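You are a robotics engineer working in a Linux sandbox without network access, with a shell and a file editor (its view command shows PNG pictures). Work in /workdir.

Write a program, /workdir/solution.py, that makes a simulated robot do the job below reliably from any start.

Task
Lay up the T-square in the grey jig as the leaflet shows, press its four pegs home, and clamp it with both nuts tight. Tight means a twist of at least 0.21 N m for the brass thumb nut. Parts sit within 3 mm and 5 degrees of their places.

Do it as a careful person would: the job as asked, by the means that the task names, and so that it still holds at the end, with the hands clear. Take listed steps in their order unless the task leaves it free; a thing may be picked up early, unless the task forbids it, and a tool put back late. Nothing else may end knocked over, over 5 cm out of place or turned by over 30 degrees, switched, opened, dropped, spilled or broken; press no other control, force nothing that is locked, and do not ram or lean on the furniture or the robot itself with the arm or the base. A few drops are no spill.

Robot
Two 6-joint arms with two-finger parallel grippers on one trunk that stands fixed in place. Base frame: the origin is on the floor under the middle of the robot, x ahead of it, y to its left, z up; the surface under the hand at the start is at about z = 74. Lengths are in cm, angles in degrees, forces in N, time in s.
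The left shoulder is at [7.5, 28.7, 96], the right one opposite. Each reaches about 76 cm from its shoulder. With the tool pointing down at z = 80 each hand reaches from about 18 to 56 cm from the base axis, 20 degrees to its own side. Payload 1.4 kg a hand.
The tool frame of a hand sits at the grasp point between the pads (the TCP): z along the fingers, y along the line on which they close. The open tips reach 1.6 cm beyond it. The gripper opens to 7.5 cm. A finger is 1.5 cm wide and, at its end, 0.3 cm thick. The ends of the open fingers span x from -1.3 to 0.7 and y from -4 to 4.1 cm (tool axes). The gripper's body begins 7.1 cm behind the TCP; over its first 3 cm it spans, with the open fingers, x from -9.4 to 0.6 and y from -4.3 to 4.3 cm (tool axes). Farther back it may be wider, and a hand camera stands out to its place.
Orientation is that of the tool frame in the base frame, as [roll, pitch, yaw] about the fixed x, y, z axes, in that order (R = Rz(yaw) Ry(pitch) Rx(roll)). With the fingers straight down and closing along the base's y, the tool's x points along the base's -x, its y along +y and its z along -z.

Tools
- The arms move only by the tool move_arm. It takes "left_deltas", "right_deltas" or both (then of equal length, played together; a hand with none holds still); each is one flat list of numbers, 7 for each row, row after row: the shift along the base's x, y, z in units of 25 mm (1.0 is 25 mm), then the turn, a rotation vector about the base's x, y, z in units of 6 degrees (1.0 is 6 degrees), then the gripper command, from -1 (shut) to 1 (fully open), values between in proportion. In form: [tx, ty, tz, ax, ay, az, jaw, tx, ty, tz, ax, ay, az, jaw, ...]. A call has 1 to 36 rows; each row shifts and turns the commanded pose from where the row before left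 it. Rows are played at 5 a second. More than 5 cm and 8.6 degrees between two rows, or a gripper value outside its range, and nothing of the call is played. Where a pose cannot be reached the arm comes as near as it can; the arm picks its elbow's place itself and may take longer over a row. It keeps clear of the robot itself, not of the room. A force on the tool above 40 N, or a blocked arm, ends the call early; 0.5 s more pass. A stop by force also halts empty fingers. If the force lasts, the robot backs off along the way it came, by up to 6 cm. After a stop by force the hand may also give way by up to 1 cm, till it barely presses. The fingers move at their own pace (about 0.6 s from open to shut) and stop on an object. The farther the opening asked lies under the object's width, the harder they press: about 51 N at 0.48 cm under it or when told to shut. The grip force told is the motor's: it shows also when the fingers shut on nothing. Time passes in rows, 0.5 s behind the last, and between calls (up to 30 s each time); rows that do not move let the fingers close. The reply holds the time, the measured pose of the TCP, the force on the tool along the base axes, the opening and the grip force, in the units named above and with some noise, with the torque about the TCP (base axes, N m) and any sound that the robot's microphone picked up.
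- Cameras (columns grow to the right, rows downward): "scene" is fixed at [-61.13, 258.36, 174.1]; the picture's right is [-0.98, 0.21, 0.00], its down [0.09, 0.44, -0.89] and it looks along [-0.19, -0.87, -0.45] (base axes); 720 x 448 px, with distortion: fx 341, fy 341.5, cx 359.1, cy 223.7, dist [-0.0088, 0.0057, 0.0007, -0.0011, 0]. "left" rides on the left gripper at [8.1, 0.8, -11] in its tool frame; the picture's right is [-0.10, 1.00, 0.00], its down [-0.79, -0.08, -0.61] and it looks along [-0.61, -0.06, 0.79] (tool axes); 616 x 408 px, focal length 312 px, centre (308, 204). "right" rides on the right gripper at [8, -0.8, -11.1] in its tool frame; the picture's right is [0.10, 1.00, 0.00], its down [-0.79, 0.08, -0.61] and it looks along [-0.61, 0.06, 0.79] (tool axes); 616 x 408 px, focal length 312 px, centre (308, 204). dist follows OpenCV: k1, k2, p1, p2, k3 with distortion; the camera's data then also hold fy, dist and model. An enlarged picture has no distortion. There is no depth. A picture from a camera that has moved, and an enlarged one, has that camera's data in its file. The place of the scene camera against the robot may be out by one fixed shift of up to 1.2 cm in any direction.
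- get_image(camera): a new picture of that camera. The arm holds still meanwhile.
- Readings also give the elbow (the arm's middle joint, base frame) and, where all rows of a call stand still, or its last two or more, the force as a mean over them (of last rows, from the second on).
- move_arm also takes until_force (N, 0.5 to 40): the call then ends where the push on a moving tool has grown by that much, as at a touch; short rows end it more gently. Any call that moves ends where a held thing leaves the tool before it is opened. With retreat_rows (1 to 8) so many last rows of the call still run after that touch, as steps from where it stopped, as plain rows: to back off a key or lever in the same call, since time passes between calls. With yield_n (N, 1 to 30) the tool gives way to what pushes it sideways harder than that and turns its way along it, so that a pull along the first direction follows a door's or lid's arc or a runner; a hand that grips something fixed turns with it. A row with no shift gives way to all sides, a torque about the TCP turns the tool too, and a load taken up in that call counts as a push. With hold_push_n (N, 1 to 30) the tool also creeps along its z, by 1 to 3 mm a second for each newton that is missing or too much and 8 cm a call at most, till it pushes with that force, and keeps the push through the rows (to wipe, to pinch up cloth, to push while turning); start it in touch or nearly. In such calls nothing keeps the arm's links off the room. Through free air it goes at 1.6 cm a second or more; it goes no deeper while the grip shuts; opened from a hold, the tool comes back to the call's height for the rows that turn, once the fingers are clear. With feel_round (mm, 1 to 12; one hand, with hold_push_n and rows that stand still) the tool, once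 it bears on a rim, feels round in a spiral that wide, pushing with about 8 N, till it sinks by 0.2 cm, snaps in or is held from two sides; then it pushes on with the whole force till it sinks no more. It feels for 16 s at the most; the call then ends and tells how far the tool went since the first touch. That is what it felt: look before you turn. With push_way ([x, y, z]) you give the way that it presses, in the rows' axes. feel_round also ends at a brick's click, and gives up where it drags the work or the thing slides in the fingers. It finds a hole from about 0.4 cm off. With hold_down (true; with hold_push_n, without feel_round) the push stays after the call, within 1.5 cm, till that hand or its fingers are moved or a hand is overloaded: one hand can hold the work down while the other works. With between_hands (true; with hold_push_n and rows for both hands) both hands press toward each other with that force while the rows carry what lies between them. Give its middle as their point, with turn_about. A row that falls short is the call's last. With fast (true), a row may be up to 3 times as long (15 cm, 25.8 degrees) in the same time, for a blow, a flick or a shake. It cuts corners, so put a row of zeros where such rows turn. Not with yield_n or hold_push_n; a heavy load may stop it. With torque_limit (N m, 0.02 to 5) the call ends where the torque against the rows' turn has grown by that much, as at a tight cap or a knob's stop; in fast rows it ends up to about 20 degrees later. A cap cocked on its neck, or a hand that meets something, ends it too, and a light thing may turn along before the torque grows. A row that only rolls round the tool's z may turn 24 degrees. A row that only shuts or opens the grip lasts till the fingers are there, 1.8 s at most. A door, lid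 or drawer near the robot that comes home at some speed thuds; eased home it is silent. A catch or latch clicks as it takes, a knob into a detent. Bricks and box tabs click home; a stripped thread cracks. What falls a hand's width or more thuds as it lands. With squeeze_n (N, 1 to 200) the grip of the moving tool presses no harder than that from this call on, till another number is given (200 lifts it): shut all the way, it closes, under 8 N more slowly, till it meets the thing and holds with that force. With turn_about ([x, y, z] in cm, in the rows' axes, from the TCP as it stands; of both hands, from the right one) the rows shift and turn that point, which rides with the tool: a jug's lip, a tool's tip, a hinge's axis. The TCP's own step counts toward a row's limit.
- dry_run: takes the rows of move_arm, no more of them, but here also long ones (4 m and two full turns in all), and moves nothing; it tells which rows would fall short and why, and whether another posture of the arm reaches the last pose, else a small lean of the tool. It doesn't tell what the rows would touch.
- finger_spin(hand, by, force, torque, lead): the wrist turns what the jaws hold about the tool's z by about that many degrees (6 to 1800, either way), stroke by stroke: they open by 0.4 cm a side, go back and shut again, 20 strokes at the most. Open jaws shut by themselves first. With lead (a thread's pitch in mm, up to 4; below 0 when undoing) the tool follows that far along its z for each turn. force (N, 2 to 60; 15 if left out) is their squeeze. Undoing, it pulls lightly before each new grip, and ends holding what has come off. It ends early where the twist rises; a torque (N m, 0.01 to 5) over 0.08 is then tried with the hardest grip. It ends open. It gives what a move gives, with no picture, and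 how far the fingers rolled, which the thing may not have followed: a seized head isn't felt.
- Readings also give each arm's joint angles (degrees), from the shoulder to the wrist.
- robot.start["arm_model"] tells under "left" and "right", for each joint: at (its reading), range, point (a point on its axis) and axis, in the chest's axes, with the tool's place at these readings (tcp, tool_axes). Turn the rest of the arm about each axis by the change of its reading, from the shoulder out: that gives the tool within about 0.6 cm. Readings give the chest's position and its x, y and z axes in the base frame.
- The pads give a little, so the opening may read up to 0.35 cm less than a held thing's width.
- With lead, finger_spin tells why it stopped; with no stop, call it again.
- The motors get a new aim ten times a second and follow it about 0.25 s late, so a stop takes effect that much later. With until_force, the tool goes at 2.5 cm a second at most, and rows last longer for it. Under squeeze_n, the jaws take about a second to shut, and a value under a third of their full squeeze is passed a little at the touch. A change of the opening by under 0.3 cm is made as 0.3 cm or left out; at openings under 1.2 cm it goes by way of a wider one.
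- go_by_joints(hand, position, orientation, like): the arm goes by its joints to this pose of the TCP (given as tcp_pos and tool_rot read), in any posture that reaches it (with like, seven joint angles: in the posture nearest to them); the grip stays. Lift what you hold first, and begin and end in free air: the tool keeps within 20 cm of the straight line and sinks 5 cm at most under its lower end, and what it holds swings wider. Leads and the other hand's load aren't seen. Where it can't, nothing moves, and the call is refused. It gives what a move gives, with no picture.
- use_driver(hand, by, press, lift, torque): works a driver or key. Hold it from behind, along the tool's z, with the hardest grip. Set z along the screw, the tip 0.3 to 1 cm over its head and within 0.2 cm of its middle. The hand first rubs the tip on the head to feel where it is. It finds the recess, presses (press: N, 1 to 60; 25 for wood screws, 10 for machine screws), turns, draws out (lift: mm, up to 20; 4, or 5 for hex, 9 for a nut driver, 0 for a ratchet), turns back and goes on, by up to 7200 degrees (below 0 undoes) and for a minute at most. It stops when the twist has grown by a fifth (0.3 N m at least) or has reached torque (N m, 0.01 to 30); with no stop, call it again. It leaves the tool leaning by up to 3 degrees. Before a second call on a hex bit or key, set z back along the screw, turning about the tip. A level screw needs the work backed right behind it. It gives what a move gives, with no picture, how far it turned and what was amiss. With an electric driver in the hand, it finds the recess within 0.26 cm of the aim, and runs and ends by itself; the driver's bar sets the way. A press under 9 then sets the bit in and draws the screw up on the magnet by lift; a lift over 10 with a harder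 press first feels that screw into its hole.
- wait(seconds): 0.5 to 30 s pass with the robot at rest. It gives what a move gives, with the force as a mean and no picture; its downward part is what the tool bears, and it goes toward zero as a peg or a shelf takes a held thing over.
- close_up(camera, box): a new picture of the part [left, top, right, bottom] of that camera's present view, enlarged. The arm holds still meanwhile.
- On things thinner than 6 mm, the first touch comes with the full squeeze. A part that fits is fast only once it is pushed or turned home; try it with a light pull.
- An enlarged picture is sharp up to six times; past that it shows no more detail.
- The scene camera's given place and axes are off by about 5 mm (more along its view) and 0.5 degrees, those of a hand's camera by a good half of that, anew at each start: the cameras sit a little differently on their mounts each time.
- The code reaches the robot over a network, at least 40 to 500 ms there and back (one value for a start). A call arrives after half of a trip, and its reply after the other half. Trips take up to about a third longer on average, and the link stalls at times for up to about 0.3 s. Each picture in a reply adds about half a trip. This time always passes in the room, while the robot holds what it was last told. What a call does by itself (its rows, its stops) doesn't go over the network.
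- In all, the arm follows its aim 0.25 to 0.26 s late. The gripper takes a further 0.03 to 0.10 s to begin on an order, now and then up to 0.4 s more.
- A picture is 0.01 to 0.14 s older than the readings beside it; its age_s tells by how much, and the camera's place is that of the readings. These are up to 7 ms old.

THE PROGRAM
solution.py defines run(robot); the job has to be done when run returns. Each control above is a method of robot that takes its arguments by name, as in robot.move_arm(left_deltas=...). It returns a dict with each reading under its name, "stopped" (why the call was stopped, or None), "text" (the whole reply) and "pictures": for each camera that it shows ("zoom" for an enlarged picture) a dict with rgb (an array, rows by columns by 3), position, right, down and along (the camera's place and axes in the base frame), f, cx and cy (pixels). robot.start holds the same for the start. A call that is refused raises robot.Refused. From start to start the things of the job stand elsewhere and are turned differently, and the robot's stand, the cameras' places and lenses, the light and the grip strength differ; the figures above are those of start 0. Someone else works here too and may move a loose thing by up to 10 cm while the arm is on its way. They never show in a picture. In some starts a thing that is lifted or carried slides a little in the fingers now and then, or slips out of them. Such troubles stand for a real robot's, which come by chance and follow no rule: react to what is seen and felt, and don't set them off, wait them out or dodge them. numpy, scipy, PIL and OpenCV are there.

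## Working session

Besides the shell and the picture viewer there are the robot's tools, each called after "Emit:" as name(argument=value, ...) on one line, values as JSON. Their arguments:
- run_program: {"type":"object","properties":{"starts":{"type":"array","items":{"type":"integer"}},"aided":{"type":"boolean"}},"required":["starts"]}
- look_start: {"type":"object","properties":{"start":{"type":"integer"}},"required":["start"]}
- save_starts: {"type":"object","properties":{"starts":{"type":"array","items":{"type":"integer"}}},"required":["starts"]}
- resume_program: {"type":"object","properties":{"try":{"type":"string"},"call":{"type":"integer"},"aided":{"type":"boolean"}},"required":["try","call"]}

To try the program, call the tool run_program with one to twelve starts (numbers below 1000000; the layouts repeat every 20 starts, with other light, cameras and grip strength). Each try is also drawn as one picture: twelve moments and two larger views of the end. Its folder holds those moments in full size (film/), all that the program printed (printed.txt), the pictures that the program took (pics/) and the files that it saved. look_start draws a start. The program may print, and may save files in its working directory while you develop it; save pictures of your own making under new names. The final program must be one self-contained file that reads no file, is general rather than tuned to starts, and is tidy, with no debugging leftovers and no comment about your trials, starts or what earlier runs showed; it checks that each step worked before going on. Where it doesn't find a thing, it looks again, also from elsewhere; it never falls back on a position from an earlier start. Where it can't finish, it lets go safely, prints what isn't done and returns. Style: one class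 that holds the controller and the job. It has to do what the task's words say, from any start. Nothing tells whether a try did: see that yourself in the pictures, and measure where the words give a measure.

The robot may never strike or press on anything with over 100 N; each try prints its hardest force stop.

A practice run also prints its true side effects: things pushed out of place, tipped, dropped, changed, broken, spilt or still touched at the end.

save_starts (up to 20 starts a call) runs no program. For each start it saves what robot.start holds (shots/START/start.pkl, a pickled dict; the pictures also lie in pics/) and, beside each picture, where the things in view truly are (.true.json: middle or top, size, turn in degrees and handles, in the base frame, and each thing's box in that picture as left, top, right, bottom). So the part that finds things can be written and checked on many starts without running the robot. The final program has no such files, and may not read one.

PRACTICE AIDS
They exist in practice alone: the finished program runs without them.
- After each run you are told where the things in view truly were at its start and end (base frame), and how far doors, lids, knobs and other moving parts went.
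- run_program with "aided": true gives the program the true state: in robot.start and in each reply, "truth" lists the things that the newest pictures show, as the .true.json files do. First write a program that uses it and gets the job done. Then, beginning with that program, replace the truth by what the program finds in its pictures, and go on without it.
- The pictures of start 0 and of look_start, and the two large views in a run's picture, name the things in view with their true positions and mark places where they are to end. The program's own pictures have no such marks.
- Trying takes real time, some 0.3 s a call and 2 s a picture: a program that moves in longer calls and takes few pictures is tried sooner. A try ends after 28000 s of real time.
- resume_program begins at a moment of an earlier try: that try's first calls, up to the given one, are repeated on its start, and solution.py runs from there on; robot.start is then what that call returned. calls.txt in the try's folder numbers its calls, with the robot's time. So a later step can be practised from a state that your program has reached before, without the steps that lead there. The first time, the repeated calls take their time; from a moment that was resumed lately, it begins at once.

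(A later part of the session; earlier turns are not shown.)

View /workdir/v/a.png

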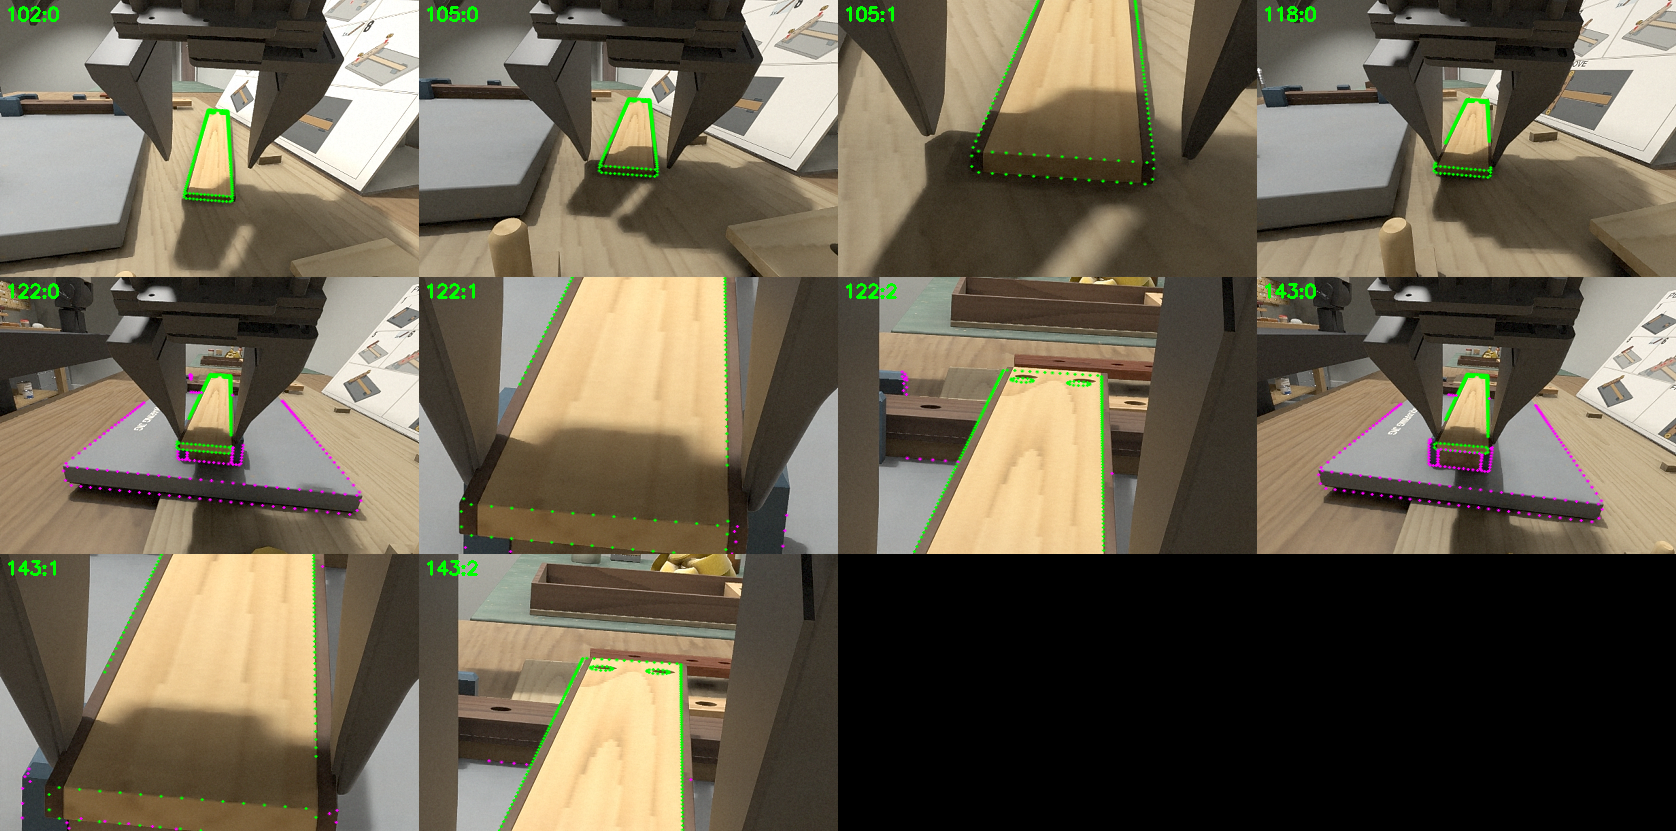

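```bash
cd /workdir && ls && wc -l src/*.py && cat mk.sh && cat src/a_geom.py src/b_shapes.py
```

```text
__pycache__
cal.pkl
dev.py
devhook.py
exp.py
fing.pkl
jigfit.pkl
kin.py
last.py
lib0.py
lib1.py
meas.py
meas2.py
meas3.py
mk.sh
off.py
pics
plot.py
runs
sets.pkl
shots
show.py
solution.py
src
start0
t1.py
t2.py
t3.py
t4.py
t5.py
t6.py
t7.py
t8.py
t9.py
v
vis.py
vs.py
   94 src/a_geom.py
  175 src/b_shapes.py
  280 src/c_vision.py
   72 src/d_arm.py
  185 src/e_ctrl.py
   69 src/f_survey.py
  229 src/g_move.py
    0 src/h_job.py
 1104 total
# usage: sh mk.sh [checkpoint.pkl]
cat src/[a-h]_*.py > solution.py
if [ -n "$1" ]; then python - "$1" >> solution.py <<'P'
import sys,base64,pickle
b=open(sys.argv[1],'rb').read(); print("\nSTATE=%r"%base64.b64encode(b)); print('call',pickle.loads(b)[0],file=sys.stderr)
P
else echo "STATE=None" >> solution.py; fi
cat devhook.py exp.py >> solution.py
python -m py_compile solution.py
"""Lays up the T-square in its jig, presses the four pegs home and clamps it with both nuts.

Lengths are in cm and angles in degrees, except inside twists (radians). A pose is a 4 x 4 matrix.
"""
import functools
from types import SimpleNamespace as Record

import cv2
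import numpy as np
from numpy.linalg import inv, norm
from scipy import fft
from scipy.optimize import least_squares
from scipy.spatial import ConvexHull
from scipy.spatial.transform import Rotation

X, Y, Z = np.eye(3)


# ---------------------------------------------------------------- poses

def pose(place=(0, 0, 0), axes=np.eye(3)):
    matrix = np.eye(4)
    matrix[:3, :3], matrix[:3, 3] = axes, place
    return matrix


def twist(vector):
    """The pose made of a shift and a rotation vector."""
    return pose(vector[:3], cv2.Rodrigues(np.array(vector[3:], float))[0])


def untwist(matrix):
    return np.r_[matrix[:3, 3], Rotation.from_matrix(matrix[:3, :3]).as_rotvec()]


def shift(x=0.0, y=0.0, z=0.0):
    return pose((x, y, z))


def turn(axis, degrees):
    return twist(np.r_[0, 0, 0, axis * np.radians(degrees)])


def flat(x, y, z, yaw=0.0):
    return shift(x, y, z) @ turn(Z, yaw)


def pointing(place, heading, tilt):
    """A tool at this place, its fingers raised from straight down by tilt toward heading."""
    return flat(*place, heading) @ turn(Y, 180 - tilt)


def tipped(place, heading, tilt):
    """As pointing, but with the lowest corner of the finger tips at this place."""
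    return pointing(place, heading, tilt) @ shift(-0.66, 0, -1.6)


def levelled(matrix):
    return flat(*matrix[:3, 3], yaw_of(matrix))


def apply(matrix, points):
    return np.asarray(points, float) @ matrix[:3, :3].T + matrix[:3, 3]


def gap(goal, start):
    """The shift and the rotation vector, in base axes, that lead from one pose to another."""
    return np.r_[goal[:3, 3] - start[:3, 3], untwist(goal @ inv(start))[3:]]


def yaw_of(matrix):
    return np.degrees(np.arctan2(matrix[1, 0] - matrix[0, 1], matrix[0, 0] + matrix[1, 1]))


def lean_of(matrix):
    return np.degrees(np.arccos(np.clip(matrix[2, 2], -1, 1)))


def wrap(degrees, period=360):
    return (degrees + period / 2) % period - period / 2


def unit(vectors):
    return vectors / (norm(vectors, axis=-1, keepdims=True) + 1e-12)


def grid(*axes):
    return np.stack(np.meshgrid(*axes, indexing="ij"), -1).reshape(-1, len(axes))


def span(reach, step):
    count = int(round(reach / step))
    return np.arange(-count, count + 1) * step


# ---------------------------------------------------------------- shapes
# A shape is a set of convex solids, which hide what lies behind them, and of edge points. An edge
# point is a row: place, direction, the normals of its two faces, and a radius. A radius above
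# zero marks the outline of a round rod, which depends on where it is seen from.

def solid(corners):
    corners = np.array(corners, float).reshape(-1, 3)
    planes = np.unique(ConvexHull(corners).equations.round(6), axis=0)
    return Record(solids=[(corners, planes)], edges=np.zeros((0, 13)))


def join(*shapes):
    return Record(solids=[one for shape in shapes for one in shape.solids],
                  edges=np.vstack([shape.edges for shape in shapes]))


def line(start, end, face_a, face_b, step):
    start, end = np.array(start, float), np.array(end, float)
    count = int(round(norm(end - start) / step))
    rows = [np.r_[start + (end - start) * (i + 0.5) / count, unit(end - start), face_a, face_b, 0]
            for i in range(count)]
    return Record(solids=[], edges=np.array(rows).reshape(-1, 13))


def prism(rings, step, uprights=True):
    """A convex solid through level rings of corners, lowest first, each counter-clockwise."""
    rings = np.array(rings, float)
    ahead = np.roll(rings, -1, 1)
    sides = unit(np.cross((ahead - rings)[:-1], np.diff(rings, axis=0)))
    faces = [[-Z] * rings.shape[1], *sides, [Z] * rings.shape[1]]
    parts = [solid(rings)]
    for k, i in np.ndindex(rings.shape[:2]):
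        parts.append(line(rings[k, i], ahead[k, i], faces[k][i], faces[k + 1][i], step))
        if uprights and k < len(sides):
            parts.append(line(rings[k, i], rings[k + 1, i], sides[k, i - 1], sides[k, i], step))
    return join(*parts)


def block(xs, ys, zs, step, bevel=0.0):
    (x0, x1), (y0, y1) = sorted(xs), sorted(ys)
    levels = [(zs[0], 0), (zs[1] - 1.5 * bevel, 0)] + [(zs[1], bevel)] * (bevel > 0)
    return prism([[(x0 + b, y0 + b, z), (x1 - b, y0 + b, z), (x1 - b, y1 - b, z), (x0 + b, y1 - b, z)]
                  for z, b in levels], step)


def ring(x, y, z, radius, count):
    angles = np.arange(count) * 2 * np.pi / count
    return np.c_[x + radius * np.cos(angles), y + radius * np.sin(angles), np.full(count, z)]


def rim(x, y, z, radius, count=14, face=Z):
    """A level circle, such as the mouth of a hole."""
    along = np.cross(Z, ring(0, 0, 0, 1, count))
    faces = np.tile(np.r_[face, face, 0], (count, 1))
    return Record(solids=[], edges=np.c_[ring(x, y, z, radius, count), along, faces])


def rod(x, y, zs, radius, step):
    """An upright round rod."""
    rows = [np.r_[x, y, z, side * Z, np.zeros(6), radius]
            for z in np.arange(zs[0] + step / 2, zs[1], step) for side in (1, -1)]
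    body = solid([ring(x, y, z, 0.98 * radius, 12) for z in zs])
    return Record(solids=body.solids, edges=np.array(rows))


def cone(zs, radii):
    """A short round taper, with its two rims."""
    return prism([ring(0, 0, z, radius, 14) for z, radius in zip(zs, radii)], 0.13, uprights=False)


def strip(length, width, height, holes, radius):
    """A drilled strip of wood along x, with its origin in the middle of its underside."""
    body = block((-length / 2, length / 2), (-width / 2, width / 2), (0, height), 0.3)
    return join(body, *[rim(x, y, height, r) for (x, y), r in zip(holes, np.resize(radius, len(holes)))])


# The jig's origin is under the middle of its plate; x runs along the head, y from tail to head.
PLATE, BED, FENCE = 1.8, 2.6, 4.4
HEAD, TAIL, STUD, STUD_TOP = 11.5, -12.0, 9.8, 7.1
BORES = (-4.75, -1.05, 1.05, 4.75)
TABLE, BOARD, BATTEN = 74.0, 0.9, 0.9


def jig_shape():
    up = (PLATE, FENCE)
    parts = [block((-11.4, 11.4), (-16, 16), (0, PLATE), 0.8),
             block((-7.64, 7.64), (HEAD - 1.5, HEAD + 1.5), (PLATE, BED), 0.5),
             block((-0.9, 0.9), (HEAD + 1.94, HEAD + 2.74), up, 0.3, 0.15),
             block((-1.9, 1.9), (TAIL - 1.5, TAIL + 1.5), (PLATE, 3.55), 0.4)]
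    for a in (1, -1):
        parts += [block((a * 7.64, a * 8.44), (HEAD - 2.74, HEAD + 2.74), up, 0.3, 0.15),
                  block((a * 6.2, a * 7.64), (HEAD + 1.94, HEAD + 2.74), up, 0.3, 0.15),
                  block((a * 6.2, a * 7.64), (HEAD - 1.94, HEAD - 2.74), up, 0.3, 0.15),
                  block((a * 1.94, a * 2.74), (TAIL - 1.5, TAIL + 1.5), up, 0.3, 0.15),
                  rod(a * STUD, HEAD, (PLATE, STUD_TOP - 0.15), 0.39, 0.25),
                  rim(a * STUD, HEAD, STUD_TOP, 0.3, 10)]
    return join(*parts)


def make_part(kind):
    """A loose part: its shape, size, holes, and the turn after which it looks the same."""
    bores = [(x, 0) for x in BORES]
    size, holes, period = {
        "dark cheek": ((15.2, 3.8, 0.95), bores, 180), "red cheek": ((15.2, 3.8, 0.6), bores, 180),
        "stem": ((28, 3.8, 0.5), [(12.1, 1.05), (12.1, -1.05)], 360), "filler": ((5.7, 3.8, 0.5), [(0, 0)], 180),
        "bar": ((22.4, 3, 1.2), bores + [(-STUD, 0), (STUD, 0)], 180),
        "peg": ((0.77, 0.77, 2.9), [], 15), "nut": ((2.9, 2.9, 1.5), [(0, 0)], 30)}[kind]
    if kind == "peg":
        shape = join(rod(0, 0, (0.25, 2.65), 0.385, 0.1), cone((0, 0.25), (0.28, 0.385)), cone((2.65, 2.9), (0.385, 0.28)))
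        shape.edges = shape.edges[(shape.edges[:, 12] > 0) | (np.abs(shape.edges[:, 2] - 1.45) > 1.3)]
    elif kind == "nut":
        head = [apply(turn(Z, 15), ring(0, 0, z, 1.5, 12)) for z in (0.5, 1.5)]
        shape = join(prism(head, 0.26, uprights=False), rim(0, 0, 1.5, 0.425), rod(0, 0, (0, 0.5), 0.8, 0.17))
    else:
        shape = strip(*size, holes, [0.555] * 4 + [0.46] * 2 if kind == "bar" else 0.415)
    return Record(kind=kind, shape=shape, size=size, holes=holes, period=period, pose=None, seat=None)


def socket_shape():
    """The little block that a peg stands in."""
    return join(block((-0.95, 0.95), (-0.95, 0.95), (0, 1), 0.15), rim(0, 0, 1, 0.44))


def finger_edges(width):
    """The finger edges that a hand's own camera sees, in the tool frame."""
    parts = []
    for a in (1, -1):
        y = a * width / 2
        for start, end, step in [((0.47, y, 1.6), (-0.46, y, 1.6), 0.12),
                                 ((-0.75, y, 1.4), (-3.03, y + a * 0.07, -1.4), 0.18),
                                 ((0.68, y + a * 0.337, 1.3), (0.885, y + a * 0.615, -1.09), 0.2),
                                 ((0.92, y + a * 0.696, -1.52), (1.132, y + a * 1.564, -4), 0.11),
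                                 ((0.656, y + a * 0.03, 1.6), (0.656, y + a * 0.13, 1.6), 0.05)]:
            parts.append(line(start, end, X, X, step))
    return join(*parts)


@functools.lru_cache(64)
def gripper_shape(width, camera=False):
    """The fingers, the gripper's body and, if asked for, the camera, in the tool frame."""
    parts = [block((-9.4, 0.6), (-4.6, 4.6), (-12, -7.1), 3)]
    if camera:
        housing = [(-13, 0.6, 8.6), (-11.3, 0.6, 10), (-9.1, 8.2, 8.3)]
        parts.append(prism([[(back, -2.2, z), (front, -2.2, z), (front, 2.2, z), (back, 2.2, z)] for z, back, front in housing], 1))
    cuts = [(-6, -6.9, 1.3, 2.5), (-4, -5.2, 1.15, 1.6), (-1.4, -3.05, 0.92, 0.65), (1.6, -0.6, 0.66, 0.3)]
    for a in (1, -1):
        rings = []
        for z, back, front, thick in cuts:
            low, high = sorted((a * width / 2, a * (width / 2 + thick)))
            rings.append([(back, low, z), (front, low, z), (front, high, z), (back, high, z)])
        parts += [prism(rings[:3], 1), prism(rings[2:], 0.4)]
    return join(*parts)


def apart(first, second):
    """Roughly how far two things are from touching; below zero if they overlap."""
    def reach(one, other):
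        points = np.vstack([one.shape.edges[:, :3]] + [corners for corners, _ in one.shape.solids])
        points = apply(inv(other.pose) @ one.pose, points)
        return min((points @ planes[:, :3].T + planes[:, 3]).max(1).min() for _, planes in other.shape.solids)

    boxes = [apply(one.pose, np.vstack([corners for corners, _ in one.shape.solids])) for one in (first, second)]
    rough = max((boxes[0].min(0) - boxes[1].max(0)).max(), (boxes[1].min(0) - boxes[0].max(0)).max())
    return rough if rough > 2 else min(reach(first, second), reach(second, first))


def placed(thing, where):
    return Record(**{**vars(thing), "pose": where})


def box_of(part, grow=0.0):
    """The corners of the box round a part."""
    length, width, height = part.size
    return apply(part.pose, grid((-length / 2 - grow, length / 2 + grow), (-width / 2 - grow, width / 2 + grow), (0, height)))
```

```bash
cd /workdir && cat src/c_vision.py src/d_arm.py
```

```text
# ---------------------------------------------------------------- seeing
# A thing is a record with a shape and a pose. A shot is a record with a camera's pose and its
# views: the whole picture first, then any enlarged parts of it.

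def make_view(picture):
    """A picture as brightness and two colour contrasts, all logarithmic, with its lens."""
    red, green, blue = np.log(picture["rgb"].astype(np.float32) + 25).transpose(2, 0, 1)
    colour = cv2.GaussianBlur(np.dstack([1.5 * (red - blue), 0.9 * (red + blue - 2 * green)]), (0, 0), 0.8)
    return Record(image=np.dstack([(red + green + blue) / 3, colour]), focal=picture["f"],
                  centre=np.array([picture["cx"], picture["cy"]]))


def camera_of(picture):
    axes = np.array([picture["right"], picture["down"], picture["along"]]).T
    return pose(picture["position"], Rotation.from_matrix(axes).as_matrix())


def pixels(view, points):
    return view.centre + view.focal * points[..., :2] / np.maximum(points[..., 2:], 0.5)


def in_frame(view, where, margin=4):
    return ((where > margin) & (where < np.array(view.image.shape[1::-1]) - 1 - margin)).all(-1)


def sample(image, where):
    flat_list = where.reshape(-1, 2).astype(np.float32)
    padded = np.pad(flat_list, ((0, -len(flat_list) % 1024), (0, 0))).reshape(-1, 1024, 2)
    values = cv2.remap(image, padded, None, cv2.INTER_LINEAR)
    return values.reshape(-1, *image.shape[2:])[:len(flat_list)].reshape(where.shape[:-1] + image.shape[2:])


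def hidden(thing, eye, points, grow=-0.02):
    """Which points lie behind or in the thing, grown by so much, as seen from eye."""
    local = apply(inv(thing.pose), np.vstack([eye, points]))
    covered = np.zeros(len(points), bool)
    for _, planes in thing.shape.solids:
        heights = local @ planes[:, :3].T + planes[:, 3] - grow
        a, b = heights[0], heights[1:]
        crossing = a / np.where(np.abs(a - b) < 1e-9, 1e-9, a - b)
        enters = np.where((a > 0) & (b <= 0), crossing, 0).max(1)
        leaves = np.where((a <= 0) & (b > 0), crossing, 1).min(1)
        covered |= (enters < leaves) & ~((a > 0) & (b > 0)).any(1)
    return covered


def outline(thing, eye, others=()):
    """The places and directions of the thing's edge points that can be seen from eye."""
    rows, axes = thing.shape.edges, thing.pose[:3, :3]
    points, along = apply(thing.pose, rows[:, :3]), rows[:, 3:6] @ axes.T
    back = unit(eye - points)
    facing = np.maximum((back @ axes * rows[:, 6:9]).sum(1), (back @ axes * rows[:, 9:12]).sum(1))
    points = points + unit(np.cross(along, back)) * rows[:, 12:]
    seen = (facing > 0.08) | (rows[:, 12] > 0)
    seen[seen] = ~hidden(thing, eye, points[seen])
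    for other in others:
        if other is not thing and seen.any():
            seen[seen] = ~hidden(other, eye, points[seen], getattr(other, "blur", -0.02))
    return points[seen], along[seen]


def find_edges(view, where, along, reach):
    """How far across each expected edge the likeliest real one lies (pixels), and how sure that is."""
    across = along[:, ::-1] * (-1, 1)
    steps = span(np.ceil(2.5 * reach + 3), 0.5)
    spots = where[:, None] + steps[:, None] * across[:, None]
    shade = sum(sample(view.image, spots + k * along[:, None]) for k in (-1.5, 0, 1.5)) / 3
    slope = norm(shade[:, 5:-3] + shade[:, 6:-2] + shade[:, 7:-1] / 2
                 - shade[:, 3:-5] - shade[:, 2:-6] - shade[:, 1:-7] / 2, axis=2) / 2.5
    left, middle, right, steps = slope[:, :-2], slope[:, 1:-1], slope[:, 2:], steps[5:-5]
    sure = ((middle >= left) & (middle > right)) * middle ** 2 / (middle ** 2 + 0.08 ** 2)
    sure = sure * np.exp(-0.5 * (steps / reach) ** 2)
    best = np.arange(len(where)), (sure * np.sqrt(middle)).argmax(1)
    between = np.clip(0.5 * (left - right) / np.minimum(left - 2 * middle + right, -1e-9), -0.5, 0.5)
    return steps[best[1]] + 0.5 * between[best], sure[best]


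def align(shots, things, others, pivot, spread, reaches, start=np.eye(4)):
    """The move of the things, as one body, that lays their edges on those in the shots.

    The move is expected to be within spread (three shifts, three turns) in the pivot's frame.
    reaches gives each round's search distance in pixels. Returns the move, the share of edge
    points that were met, and the move's covariance in the pivot's frame.
    """
    prior = np.diag(1 / np.r_[spread[:3], np.radians(spread[3:])] ** 2)
    seen = []
    for shot in shots:
        eye = apply(inv(start), shot.camera[:3, 3])
        screens = [placed(other, inv(start) @ other.pose) for other in others if not any(other is thing for thing in things)]
        points, along = map(np.vstack, zip(*[outline(thing, eye, screens + list(things)) for thing in things]))
        seen.append((shot, apply(inv(pivot), points), along @ pivot[:3, :3]))
    move = inv(pivot) @ start @ pivot
    for reach in reaches:
        normal, pull, met = prior.copy(), -prior @ untwist(move), [np.zeros(5)]
        for shot, points, along in seen:
            to_camera = inv(shot.camera) @ pivot @ move
            ahead, tangent = apply(to_camera, points), along @ to_camera[:3, :3].T
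            left_over = ahead[:, 2] > 2
            for view in shot.views[::-1]:
                where = pixels(view, ahead)
                use = left_over & in_frame(view, where)
                left_over = left_over & ~use
                if not use.any():
                    continue
                ray, depth = ahead[use, :2] / ahead[use, 2:], ahead[use, 2:]
                way = unit(tangent[use, :2] - ray * tangent[use, 2:])
                miss, sure = find_edges(view, where[use], way, reach * (view.focal / shot.views[0].focal) ** 0.5)
                across = way[:, ::-1] * (-1, 1)
                rate = view.focal / depth * np.c_[across, -(across * ray).sum(1)] @ to_camera[:3, :3]
                rate = np.c_[rate, np.cross(points[use], rate)]
                normal += rate.T @ (rate * sure[:, None]) / 4
                pull += rate.T @ (sure * miss) / 4
                met.append(sure)
        move = move @ twist(np.linalg.solve(normal, pull))
    return pivot @ move @ inv(pivot), np.concatenate(met).mean(), inv(normal)


def cover(shot, view, things):
    """The part of the view that these things fill, as a mask."""
    mask = np.zeros(view.image.shape[:2], np.uint8)
    for thing in things:
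        for corners, _ in thing.shape.solids:
            ahead = apply(inv(shot.camera) @ thing.pose, corners)
            if ahead[:, 2].max() > 2:
                cv2.fillConvexPoly(mask, cv2.convexHull(pixels(view, ahead).round().astype(np.int32)), 1)
    return cv2.dilate(mask, np.ones((7, 7), np.uint8)) > 0


def edge_field(view, masked, blur):
    """Edge strength times the cosine and sine of twice the edge's angle, for each pixel."""
    image = cv2.GaussianBlur(view.image, (0, 0), 0.7)
    dx, dy = cv2.Sobel(image, cv2.CV_32F, 1, 0) / 4, cv2.Sobel(image, cv2.CV_32F, 0, 1) / 4
    xx, xy, yy = (dx * dx).sum(2), (dx * dy).sum(2), (dy * dy).sum(2)
    field = np.dstack([yy - xx, -2 * xy]) / (xx + yy + 0.15 ** 2)[..., None] * ~masked[..., None]
    return cv2.GaussianBlur(field.astype(np.float32), (0, 0), blur)


def scan(shot, view, field, points, along, shifts):
    """How well edge points agree with an edge field after each of these shifts."""
    axes = shot.camera[:3, :3]
    ahead = (apply(inv(shot.camera), points)[:, None] + shifts @ axes).astype(np.float32)
    tangent = (along @ axes).astype(np.float32)[:, None]
    ray = ahead[..., :2] / np.maximum(ahead[..., 2:], 0.5)
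    u, v = (tangent[..., :2] - ray * tangent[..., 2:]).transpose(2, 0, 1)
    found = sample(field, view.centre.astype(np.float32) + np.float32(view.focal) * ray)
    return ((found[..., 0] * (u * u - v * v) + found[..., 1] * 2 * u * v) / (u * u + v * v + 1e-6)).mean(0)


def thin(points, along, count):
    keep = np.unique(np.linspace(0, len(points) - 1, count).astype(int)) if len(points) else []
    return points[keep], along[keep]


def jig_by_colour(shot, screens, floor):
    """Rough poses of the jig, from its blue fences and grey plate among the warm wood."""
    view = shot.views[0]
    warmth, free = view.image[..., 1], ~cover(shot, view, screens)
    grey = np.median(np.append(warmth[free & (warmth < 0.35)], 0))
    blue = (1 + np.tanh((grey - 0.3 - warmth) / 0.08)) * free
    cool = np.tanh((grey + 0.3 - warmth) / 0.15) * free
    fences = [grid((-8.04, 8.04), HEAD + span(2.4, 0.8), (3.2, 4.2)), grid((-6.8, 6.8), HEAD + span(2.3, 2.3)[::2], (3.2, 4.2)),
              grid((-0.5, 0.5), [HEAD + 2.3], (3.2, 4.2)), grid((-2.34, 2.34), TAIL + span(1, 1), (3.2, 4.2))]
    border = [grid((-10.6, 10.6), span(15, 3), [PLATE]), grid(span(9, 3), (-15.2, 15.2), [PLATE])]
    around = [grid((-13, 13), span(15, 3), [PLATE]), grid(span(9, 3), (-17.6, 17.6), [PLATE]),
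              grid(span(4, 1), [HEAD], [BED]), grid(span(1, 1), [TAIL], [3.55])]
    tests = [(blue, np.vstack(fences)), (cool, np.vstack(border)), (-cool, np.vstack(around))]

    def scores(tests, poses, blur):
        to_camera = inv(shot.camera) @ poses
        return sum(sample(cv2.GaussianBlur(image.astype(np.float32), (0, 0), blur), pixels(
            view, points @ to_camera[:, :3, :3].transpose(0, 2, 1) + to_camera[:, None, :3, 3])).mean(1)
            for image, points in tests)

    def stack(places, turns):
        poses = np.tile(np.eye(4), (len(places), 1, 1))
        poses[:, :3, 3], poses[:, :3, :3] = places, Rotation.from_rotvec(turns).as_matrix()
        return poses

    tries = grid(np.arange(34, 76, 1.5), span(36, 1.5), [floor], [0], [0], np.radians(np.arange(0, 360, 10)))
    wide = [(cv2.dilate(blue, np.ones((13, 13))), tests[0][1])] + tests[1:]
    marks = np.concatenate([scores(wide, stack(part[:, :3], part[:, 3:]), 5) for part in np.array_split(tries, 10)])
    rough, random = [], np.random.default_rng(0)
    for _ in range(3):
        best = tries[marks.argmax()]
        marks[(norm(tries[:, :2] - best[:2], axis=1) < 5) & (np.cos(tries[:, 5] - best[5]) > 0.9)] = -9
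        base, mean, scatter = twist(best), np.zeros(6), np.diag([1.5, 1.5, 1.5, 0.06, 0.06, 0.1]) ** 2
        for blur in np.geomspace(6, 1.5, 14):
            draws = random.multivariate_normal(mean, 1.5 * scatter, 400)
            merit = scores(tests, base @ stack(draws[:, :3], draws[:, 3:]), blur) - 0.02 * norm(draws[:, 2:5] / (2, 0.08, 0.08), axis=1) ** 2
            elite = draws[np.argsort(merit)[-60:]]
            mean, scatter = elite.mean(0), np.cov(elite.T)
        rough.append(base @ twist(mean))
    return rough



def from_above(shots, screens, plane, xs, ys):
    """The edges (as complex numbers) and the dark spots on a plane, merged from all shots."""
    points = apply(plane, grid(xs, ys, [0])).reshape(len(xs), len(ys), 3).transpose(1, 0, 2)
    edges, spots, weights = 0, 0, 1e-3
    for shot in shots:
        view, ahead = shot.views[0], apply(inv(shot.camera), points)
        where = pixels(view, ahead)
        taken = sample(cover(shot, view, [shot.gripper] + screens).astype(np.float32), where) > 0
        free = in_frame(view, where) & (ahead[..., 2] > 2) & ~taken
        image = sample(cv2.GaussianBlur(view.image, (0, 0), 0.7), where)
        dip = cv2.GaussianBlur(image[..., 0], (0, 0), 4.5) - cv2.GaussianBlur(image[..., 0], (0, 0), 1.5)
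        weight = free * (shot.camera[2, 3] - plane[2, 3]) / (ahead ** 2).sum(2)
        edges = edges + weight * (edge_field(Record(image=image), ~free, 1.2) @ (1, 1j))
        spots, weights = spots + weight * np.tanh(dip / 0.3), weights + weight
    return edges / weights, cv2.dilate(spots / weights, np.ones((3, 3)))


def search(shots, screens, thing, plane, area, count):
    """The likeliest poses, each with its merit, of a thing that lies on an area of a plane."""
    cell, top = 0.15, thing.size[2]
    xs, ys = (np.arange(low, high, cell) for low, high in area)
    edges, spots = from_above(shots, screens, plane @ shift(z=top), xs, ys)
    size = [fft.next_fast_len(n) for n in edges.shape]
    edges, spots = fft.fft2(edges.astype(np.complex64), size), fft.fft2(spots.astype(np.complex64), size)
    rows = thing.shape.edges[np.abs(thing.shape.edges[:, 2] - top) < 0.01]
    rows = rows[(rows[:, 8] < 0.5) | (rows[:, 11] < 0.5)]
    across = np.abs(rows[:, 4]) > 0.7
    share = np.where(across, 0.35 / across.sum(), 0.65 / (~across).sum())
    best, best_yaw = np.full(size, -1.0), np.zeros(size)
    for yaw in np.arange(0, thing.period, np.degrees(0.5 / thing.size[0])):
        spin, stamps = np.exp(1j * np.radians(yaw)), np.zeros((2, *size), np.complex64)
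        marks = [(rows[:, :2], share * (spin * (rows[:, 3:5] @ (1, 1j))) ** 2),
                 (np.reshape(thing.holes, (-1, 2)), 0.5 / max(len(thing.holes), 1))]
        for stamp, (places, values) in zip(stamps, marks):
            places = spin * (places @ (1, 1j)) / cell
            np.add.at(stamp, (np.rint(places.imag).astype(int) % size[0], np.rint(places.real).astype(int) % size[1]), values)
        stamps = fft.fft2(stamps).conj()
        score = fft.ifft2(edges * stamps[0] + spots * stamps[1]).real
        best_yaw[score > best], best = yaw, np.maximum(score, best)
    best, found = best[:len(ys), :len(xs)], []
    for _ in range(count):
        i, j = np.unravel_index(best.argmax(), best.shape)
        found.append((best[i, j], plane @ flat(xs[j], ys[i], 0, best_yaw[i, j])))
        best[np.hypot(*np.meshgrid(xs - xs[j], ys - ys[i])) < 0.8 * thing.size[1]] = -1
    return found


def search_pegs(shots, screens, level, area, count):
    """The likeliest places of upright pegs: a warm stripe over the shaded face of a socket."""
    places = grid(*(np.arange(low, high, 0.2) for low, high in area), [level])
    total, weights = 0, 4e-4
    for shot in shots:
        view, back = shot.views[0], shot.camera[:3, 3] - places
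        toward = unit(back * (1, 1, 0))
        image = np.dstack([cv2.GaussianBlur(view.image[..., :2], (0, 0), 0.8), ~cover(shot, view, [shot.gripper] + screens)])

        def at(nearer, aside, up):
            spots = places + nearer * toward + aside * np.cross(Z, toward) + up * Z
            return sample(image, pixels(view, apply(inv(shot.camera), spots))).T

        face, peg = (at(1, -0.4, 0.5) + at(1, 0.4, 0.5)) / 2, (at(0, 0, 2.1) + at(0, 0, 2.6)) / 2
        around = [at(2.1, 0, 0), at(0.8, -2.1, 0.5), at(0.8, 2.1, 0.5), (at(0.3, -0.7, 1) + at(0.3, 0.7, 1)) / 2]
        beside = [at(0, -0.9, 2.4), at(0, 0.9, 2.4), at(0, 0, 4.4)]
        weight = np.min([face, peg, *around, *beside], axis=0)[2] * (apply(inv(shot.camera), places)[:, 2] > 2) / (back ** 2).sum(1)
        total = total + weight * (np.tanh((np.min(around, axis=0) - face)[0] / 0.25)
                                  + np.tanh((peg - np.max(beside, axis=0))[1] / 0.15))
        weights = weights + weight
    score, found = total / weights, []
    for _ in range(count):
        found.append((score.max(), pose(places[score.argmax()])))
        score[norm(places - places[score.argmax()], axis=1) < 2] = -2
    return found


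def redness(shots, points):
    """How bright and warm these points are in the shots that show them."""
    values = []
    for shot in shots:
        view = shot.views[0]
        where = pixels(view, apply(inv(shot.camera), points))
        seen = in_frame(view, where) & ~hidden(shot.gripper, shot.camera[:3, 3], points)
        values += list(sample(view.image, where)[seen] @ (1, 1, 1))
    return np.median(values)

# ---------------------------------------------------------------- arms

BAND = np.array([0.4, 1.5, 1.3, 1.0, 0.7, 0.63])            # lag at which friction lets a joint go
SCATTER = np.array([0.09, 0.16, 0.27, 0.2, 0.13, 0.11])     # how unevenly a joint comes to rest
STIFFNESS = np.array([80, 80, 80, 11, 11, 11]) * np.pi / 180    # N m per degree of lag
RUN_UP = np.array([0.5, 0.6, 0.7, 0.7, 0.7, 0.7])
ELBOW_STRAIGHT = 18
SHOULDER = 1


def make_arm(model, chest):
    """The chain of one arm's six moving joints."""
    joints = [i for i, (low, high) in enumerate(model["range"]) if high > low]
    limits = np.array(model["range"], float)[joints]
    limits[2, 0] = ELBOW_STRAIGHT
    axes = Rotation.from_matrix(np.array(model["tool_axes"]).T).as_matrix()
    return Record(joints=joints, limits=limits, zero=np.array(model["at"])[joints],
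                  points=np.array(model["point"])[joints] + chest, axes=unit(np.array(model["axis"])[joints]),
                  tool=pose(np.add(model["tcp"], chest), axes))


def forward(arm, angles):
    """The tool's pose, and its shift and turn per radian of each joint."""
    chain, points, axes = np.eye(4), [], []
    for point, axis, angle in zip(arm.points, arm.axes, np.radians(angles - arm.zero)):
        points.append(chain[:3, :3] @ point + chain[:3, 3])
        axes.append(chain[:3, :3] @ axis)
        spin = cv2.Rodrigues(axis * angle)[0]
        chain = chain @ pose(point - spin @ point, spin)
    tool = chain @ arm.tool
    return tool, np.vstack([np.cross(axes, tool[:3, 3] - points).T, np.transpose(axes)])


def bearing(arm, place):
    """The direction from the shoulder to a place."""
    return np.degrees(np.arctan2(place[1] - arm.points[0, 1], place[0] - arm.points[0, 0]))


def inverse(arm, goal, angles=None):
    """Joint angles for a tool pose, and the room (degrees) left to the nearest joint limit."""
    if angles is None:
        angles = np.array([bearing(arm, goal[:3, 3]) * arm.axes[0, 2], 50, 60, 60, 90, 0])
    weight = np.array([1, 1, 1, 10, 10, 10])
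    for _ in range(30):
        tool, rates = forward(arm, angles)
        error, rates = gap(goal, tool) * weight, rates * weight[:, None]
        if norm(error) < 0.002:
            break
        step = np.degrees(np.linalg.solve(rates.T @ rates + 0.3 * np.eye(6), rates.T @ error))
        angles = angles + step * min(1, 20 / np.abs(step).max())
        angles[2] = max(angles[2], ELBOW_STRAIGHT - 3)
    room = np.minimum(angles - arm.limits[:, 0], arm.limits[:, 1] - angles).min()
    return angles, room if norm(error) < 0.02 else min(room, 0) - norm(error)


def between(start, goal, step=2.0, angle=6.0):
    """Evenly spaced poses along the straight way to goal, the start left out."""
    way = gap(goal, start)
    count = int(max(1, np.ceil(norm(way[:3]) / step), np.ceil(np.degrees(norm(way[3:])) / angle)))
    return [pose(start[:3, 3] + t * way[:3], twist(t * way)[:3, :3] @ start[:3, :3])
            for t in np.arange(1, count + 1) / count]



# ---------------------------------------------------------------- the job

# Survey poses: x, y to the hand's own side, z, heading, tilt.
SURVEY = [(52, 27, 96, 0, 16), (43, 18, 95, 0, 7), (54, 9, 90, -10, 32), (44, 12, 92, -65, 10), (42, 3, 89, 15, 8)]
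# For each kind of part: the finger tips' height over its underside, and their places along it, best first.
GRIPS = {"dark cheek": (0.15, [-3.5, 2.5, -4.2, 3.2]), "red cheek": (0.04, [-3.0, 2.2, -3.8, 3.0]),
         "filler": (0.04, [-0.2, -0.9, 0.5]), "bar": (0.25, [-0.5, -3.0]), "peg": (2.1, [-0.15]), "nut": (0.45, [-0.25])}
```

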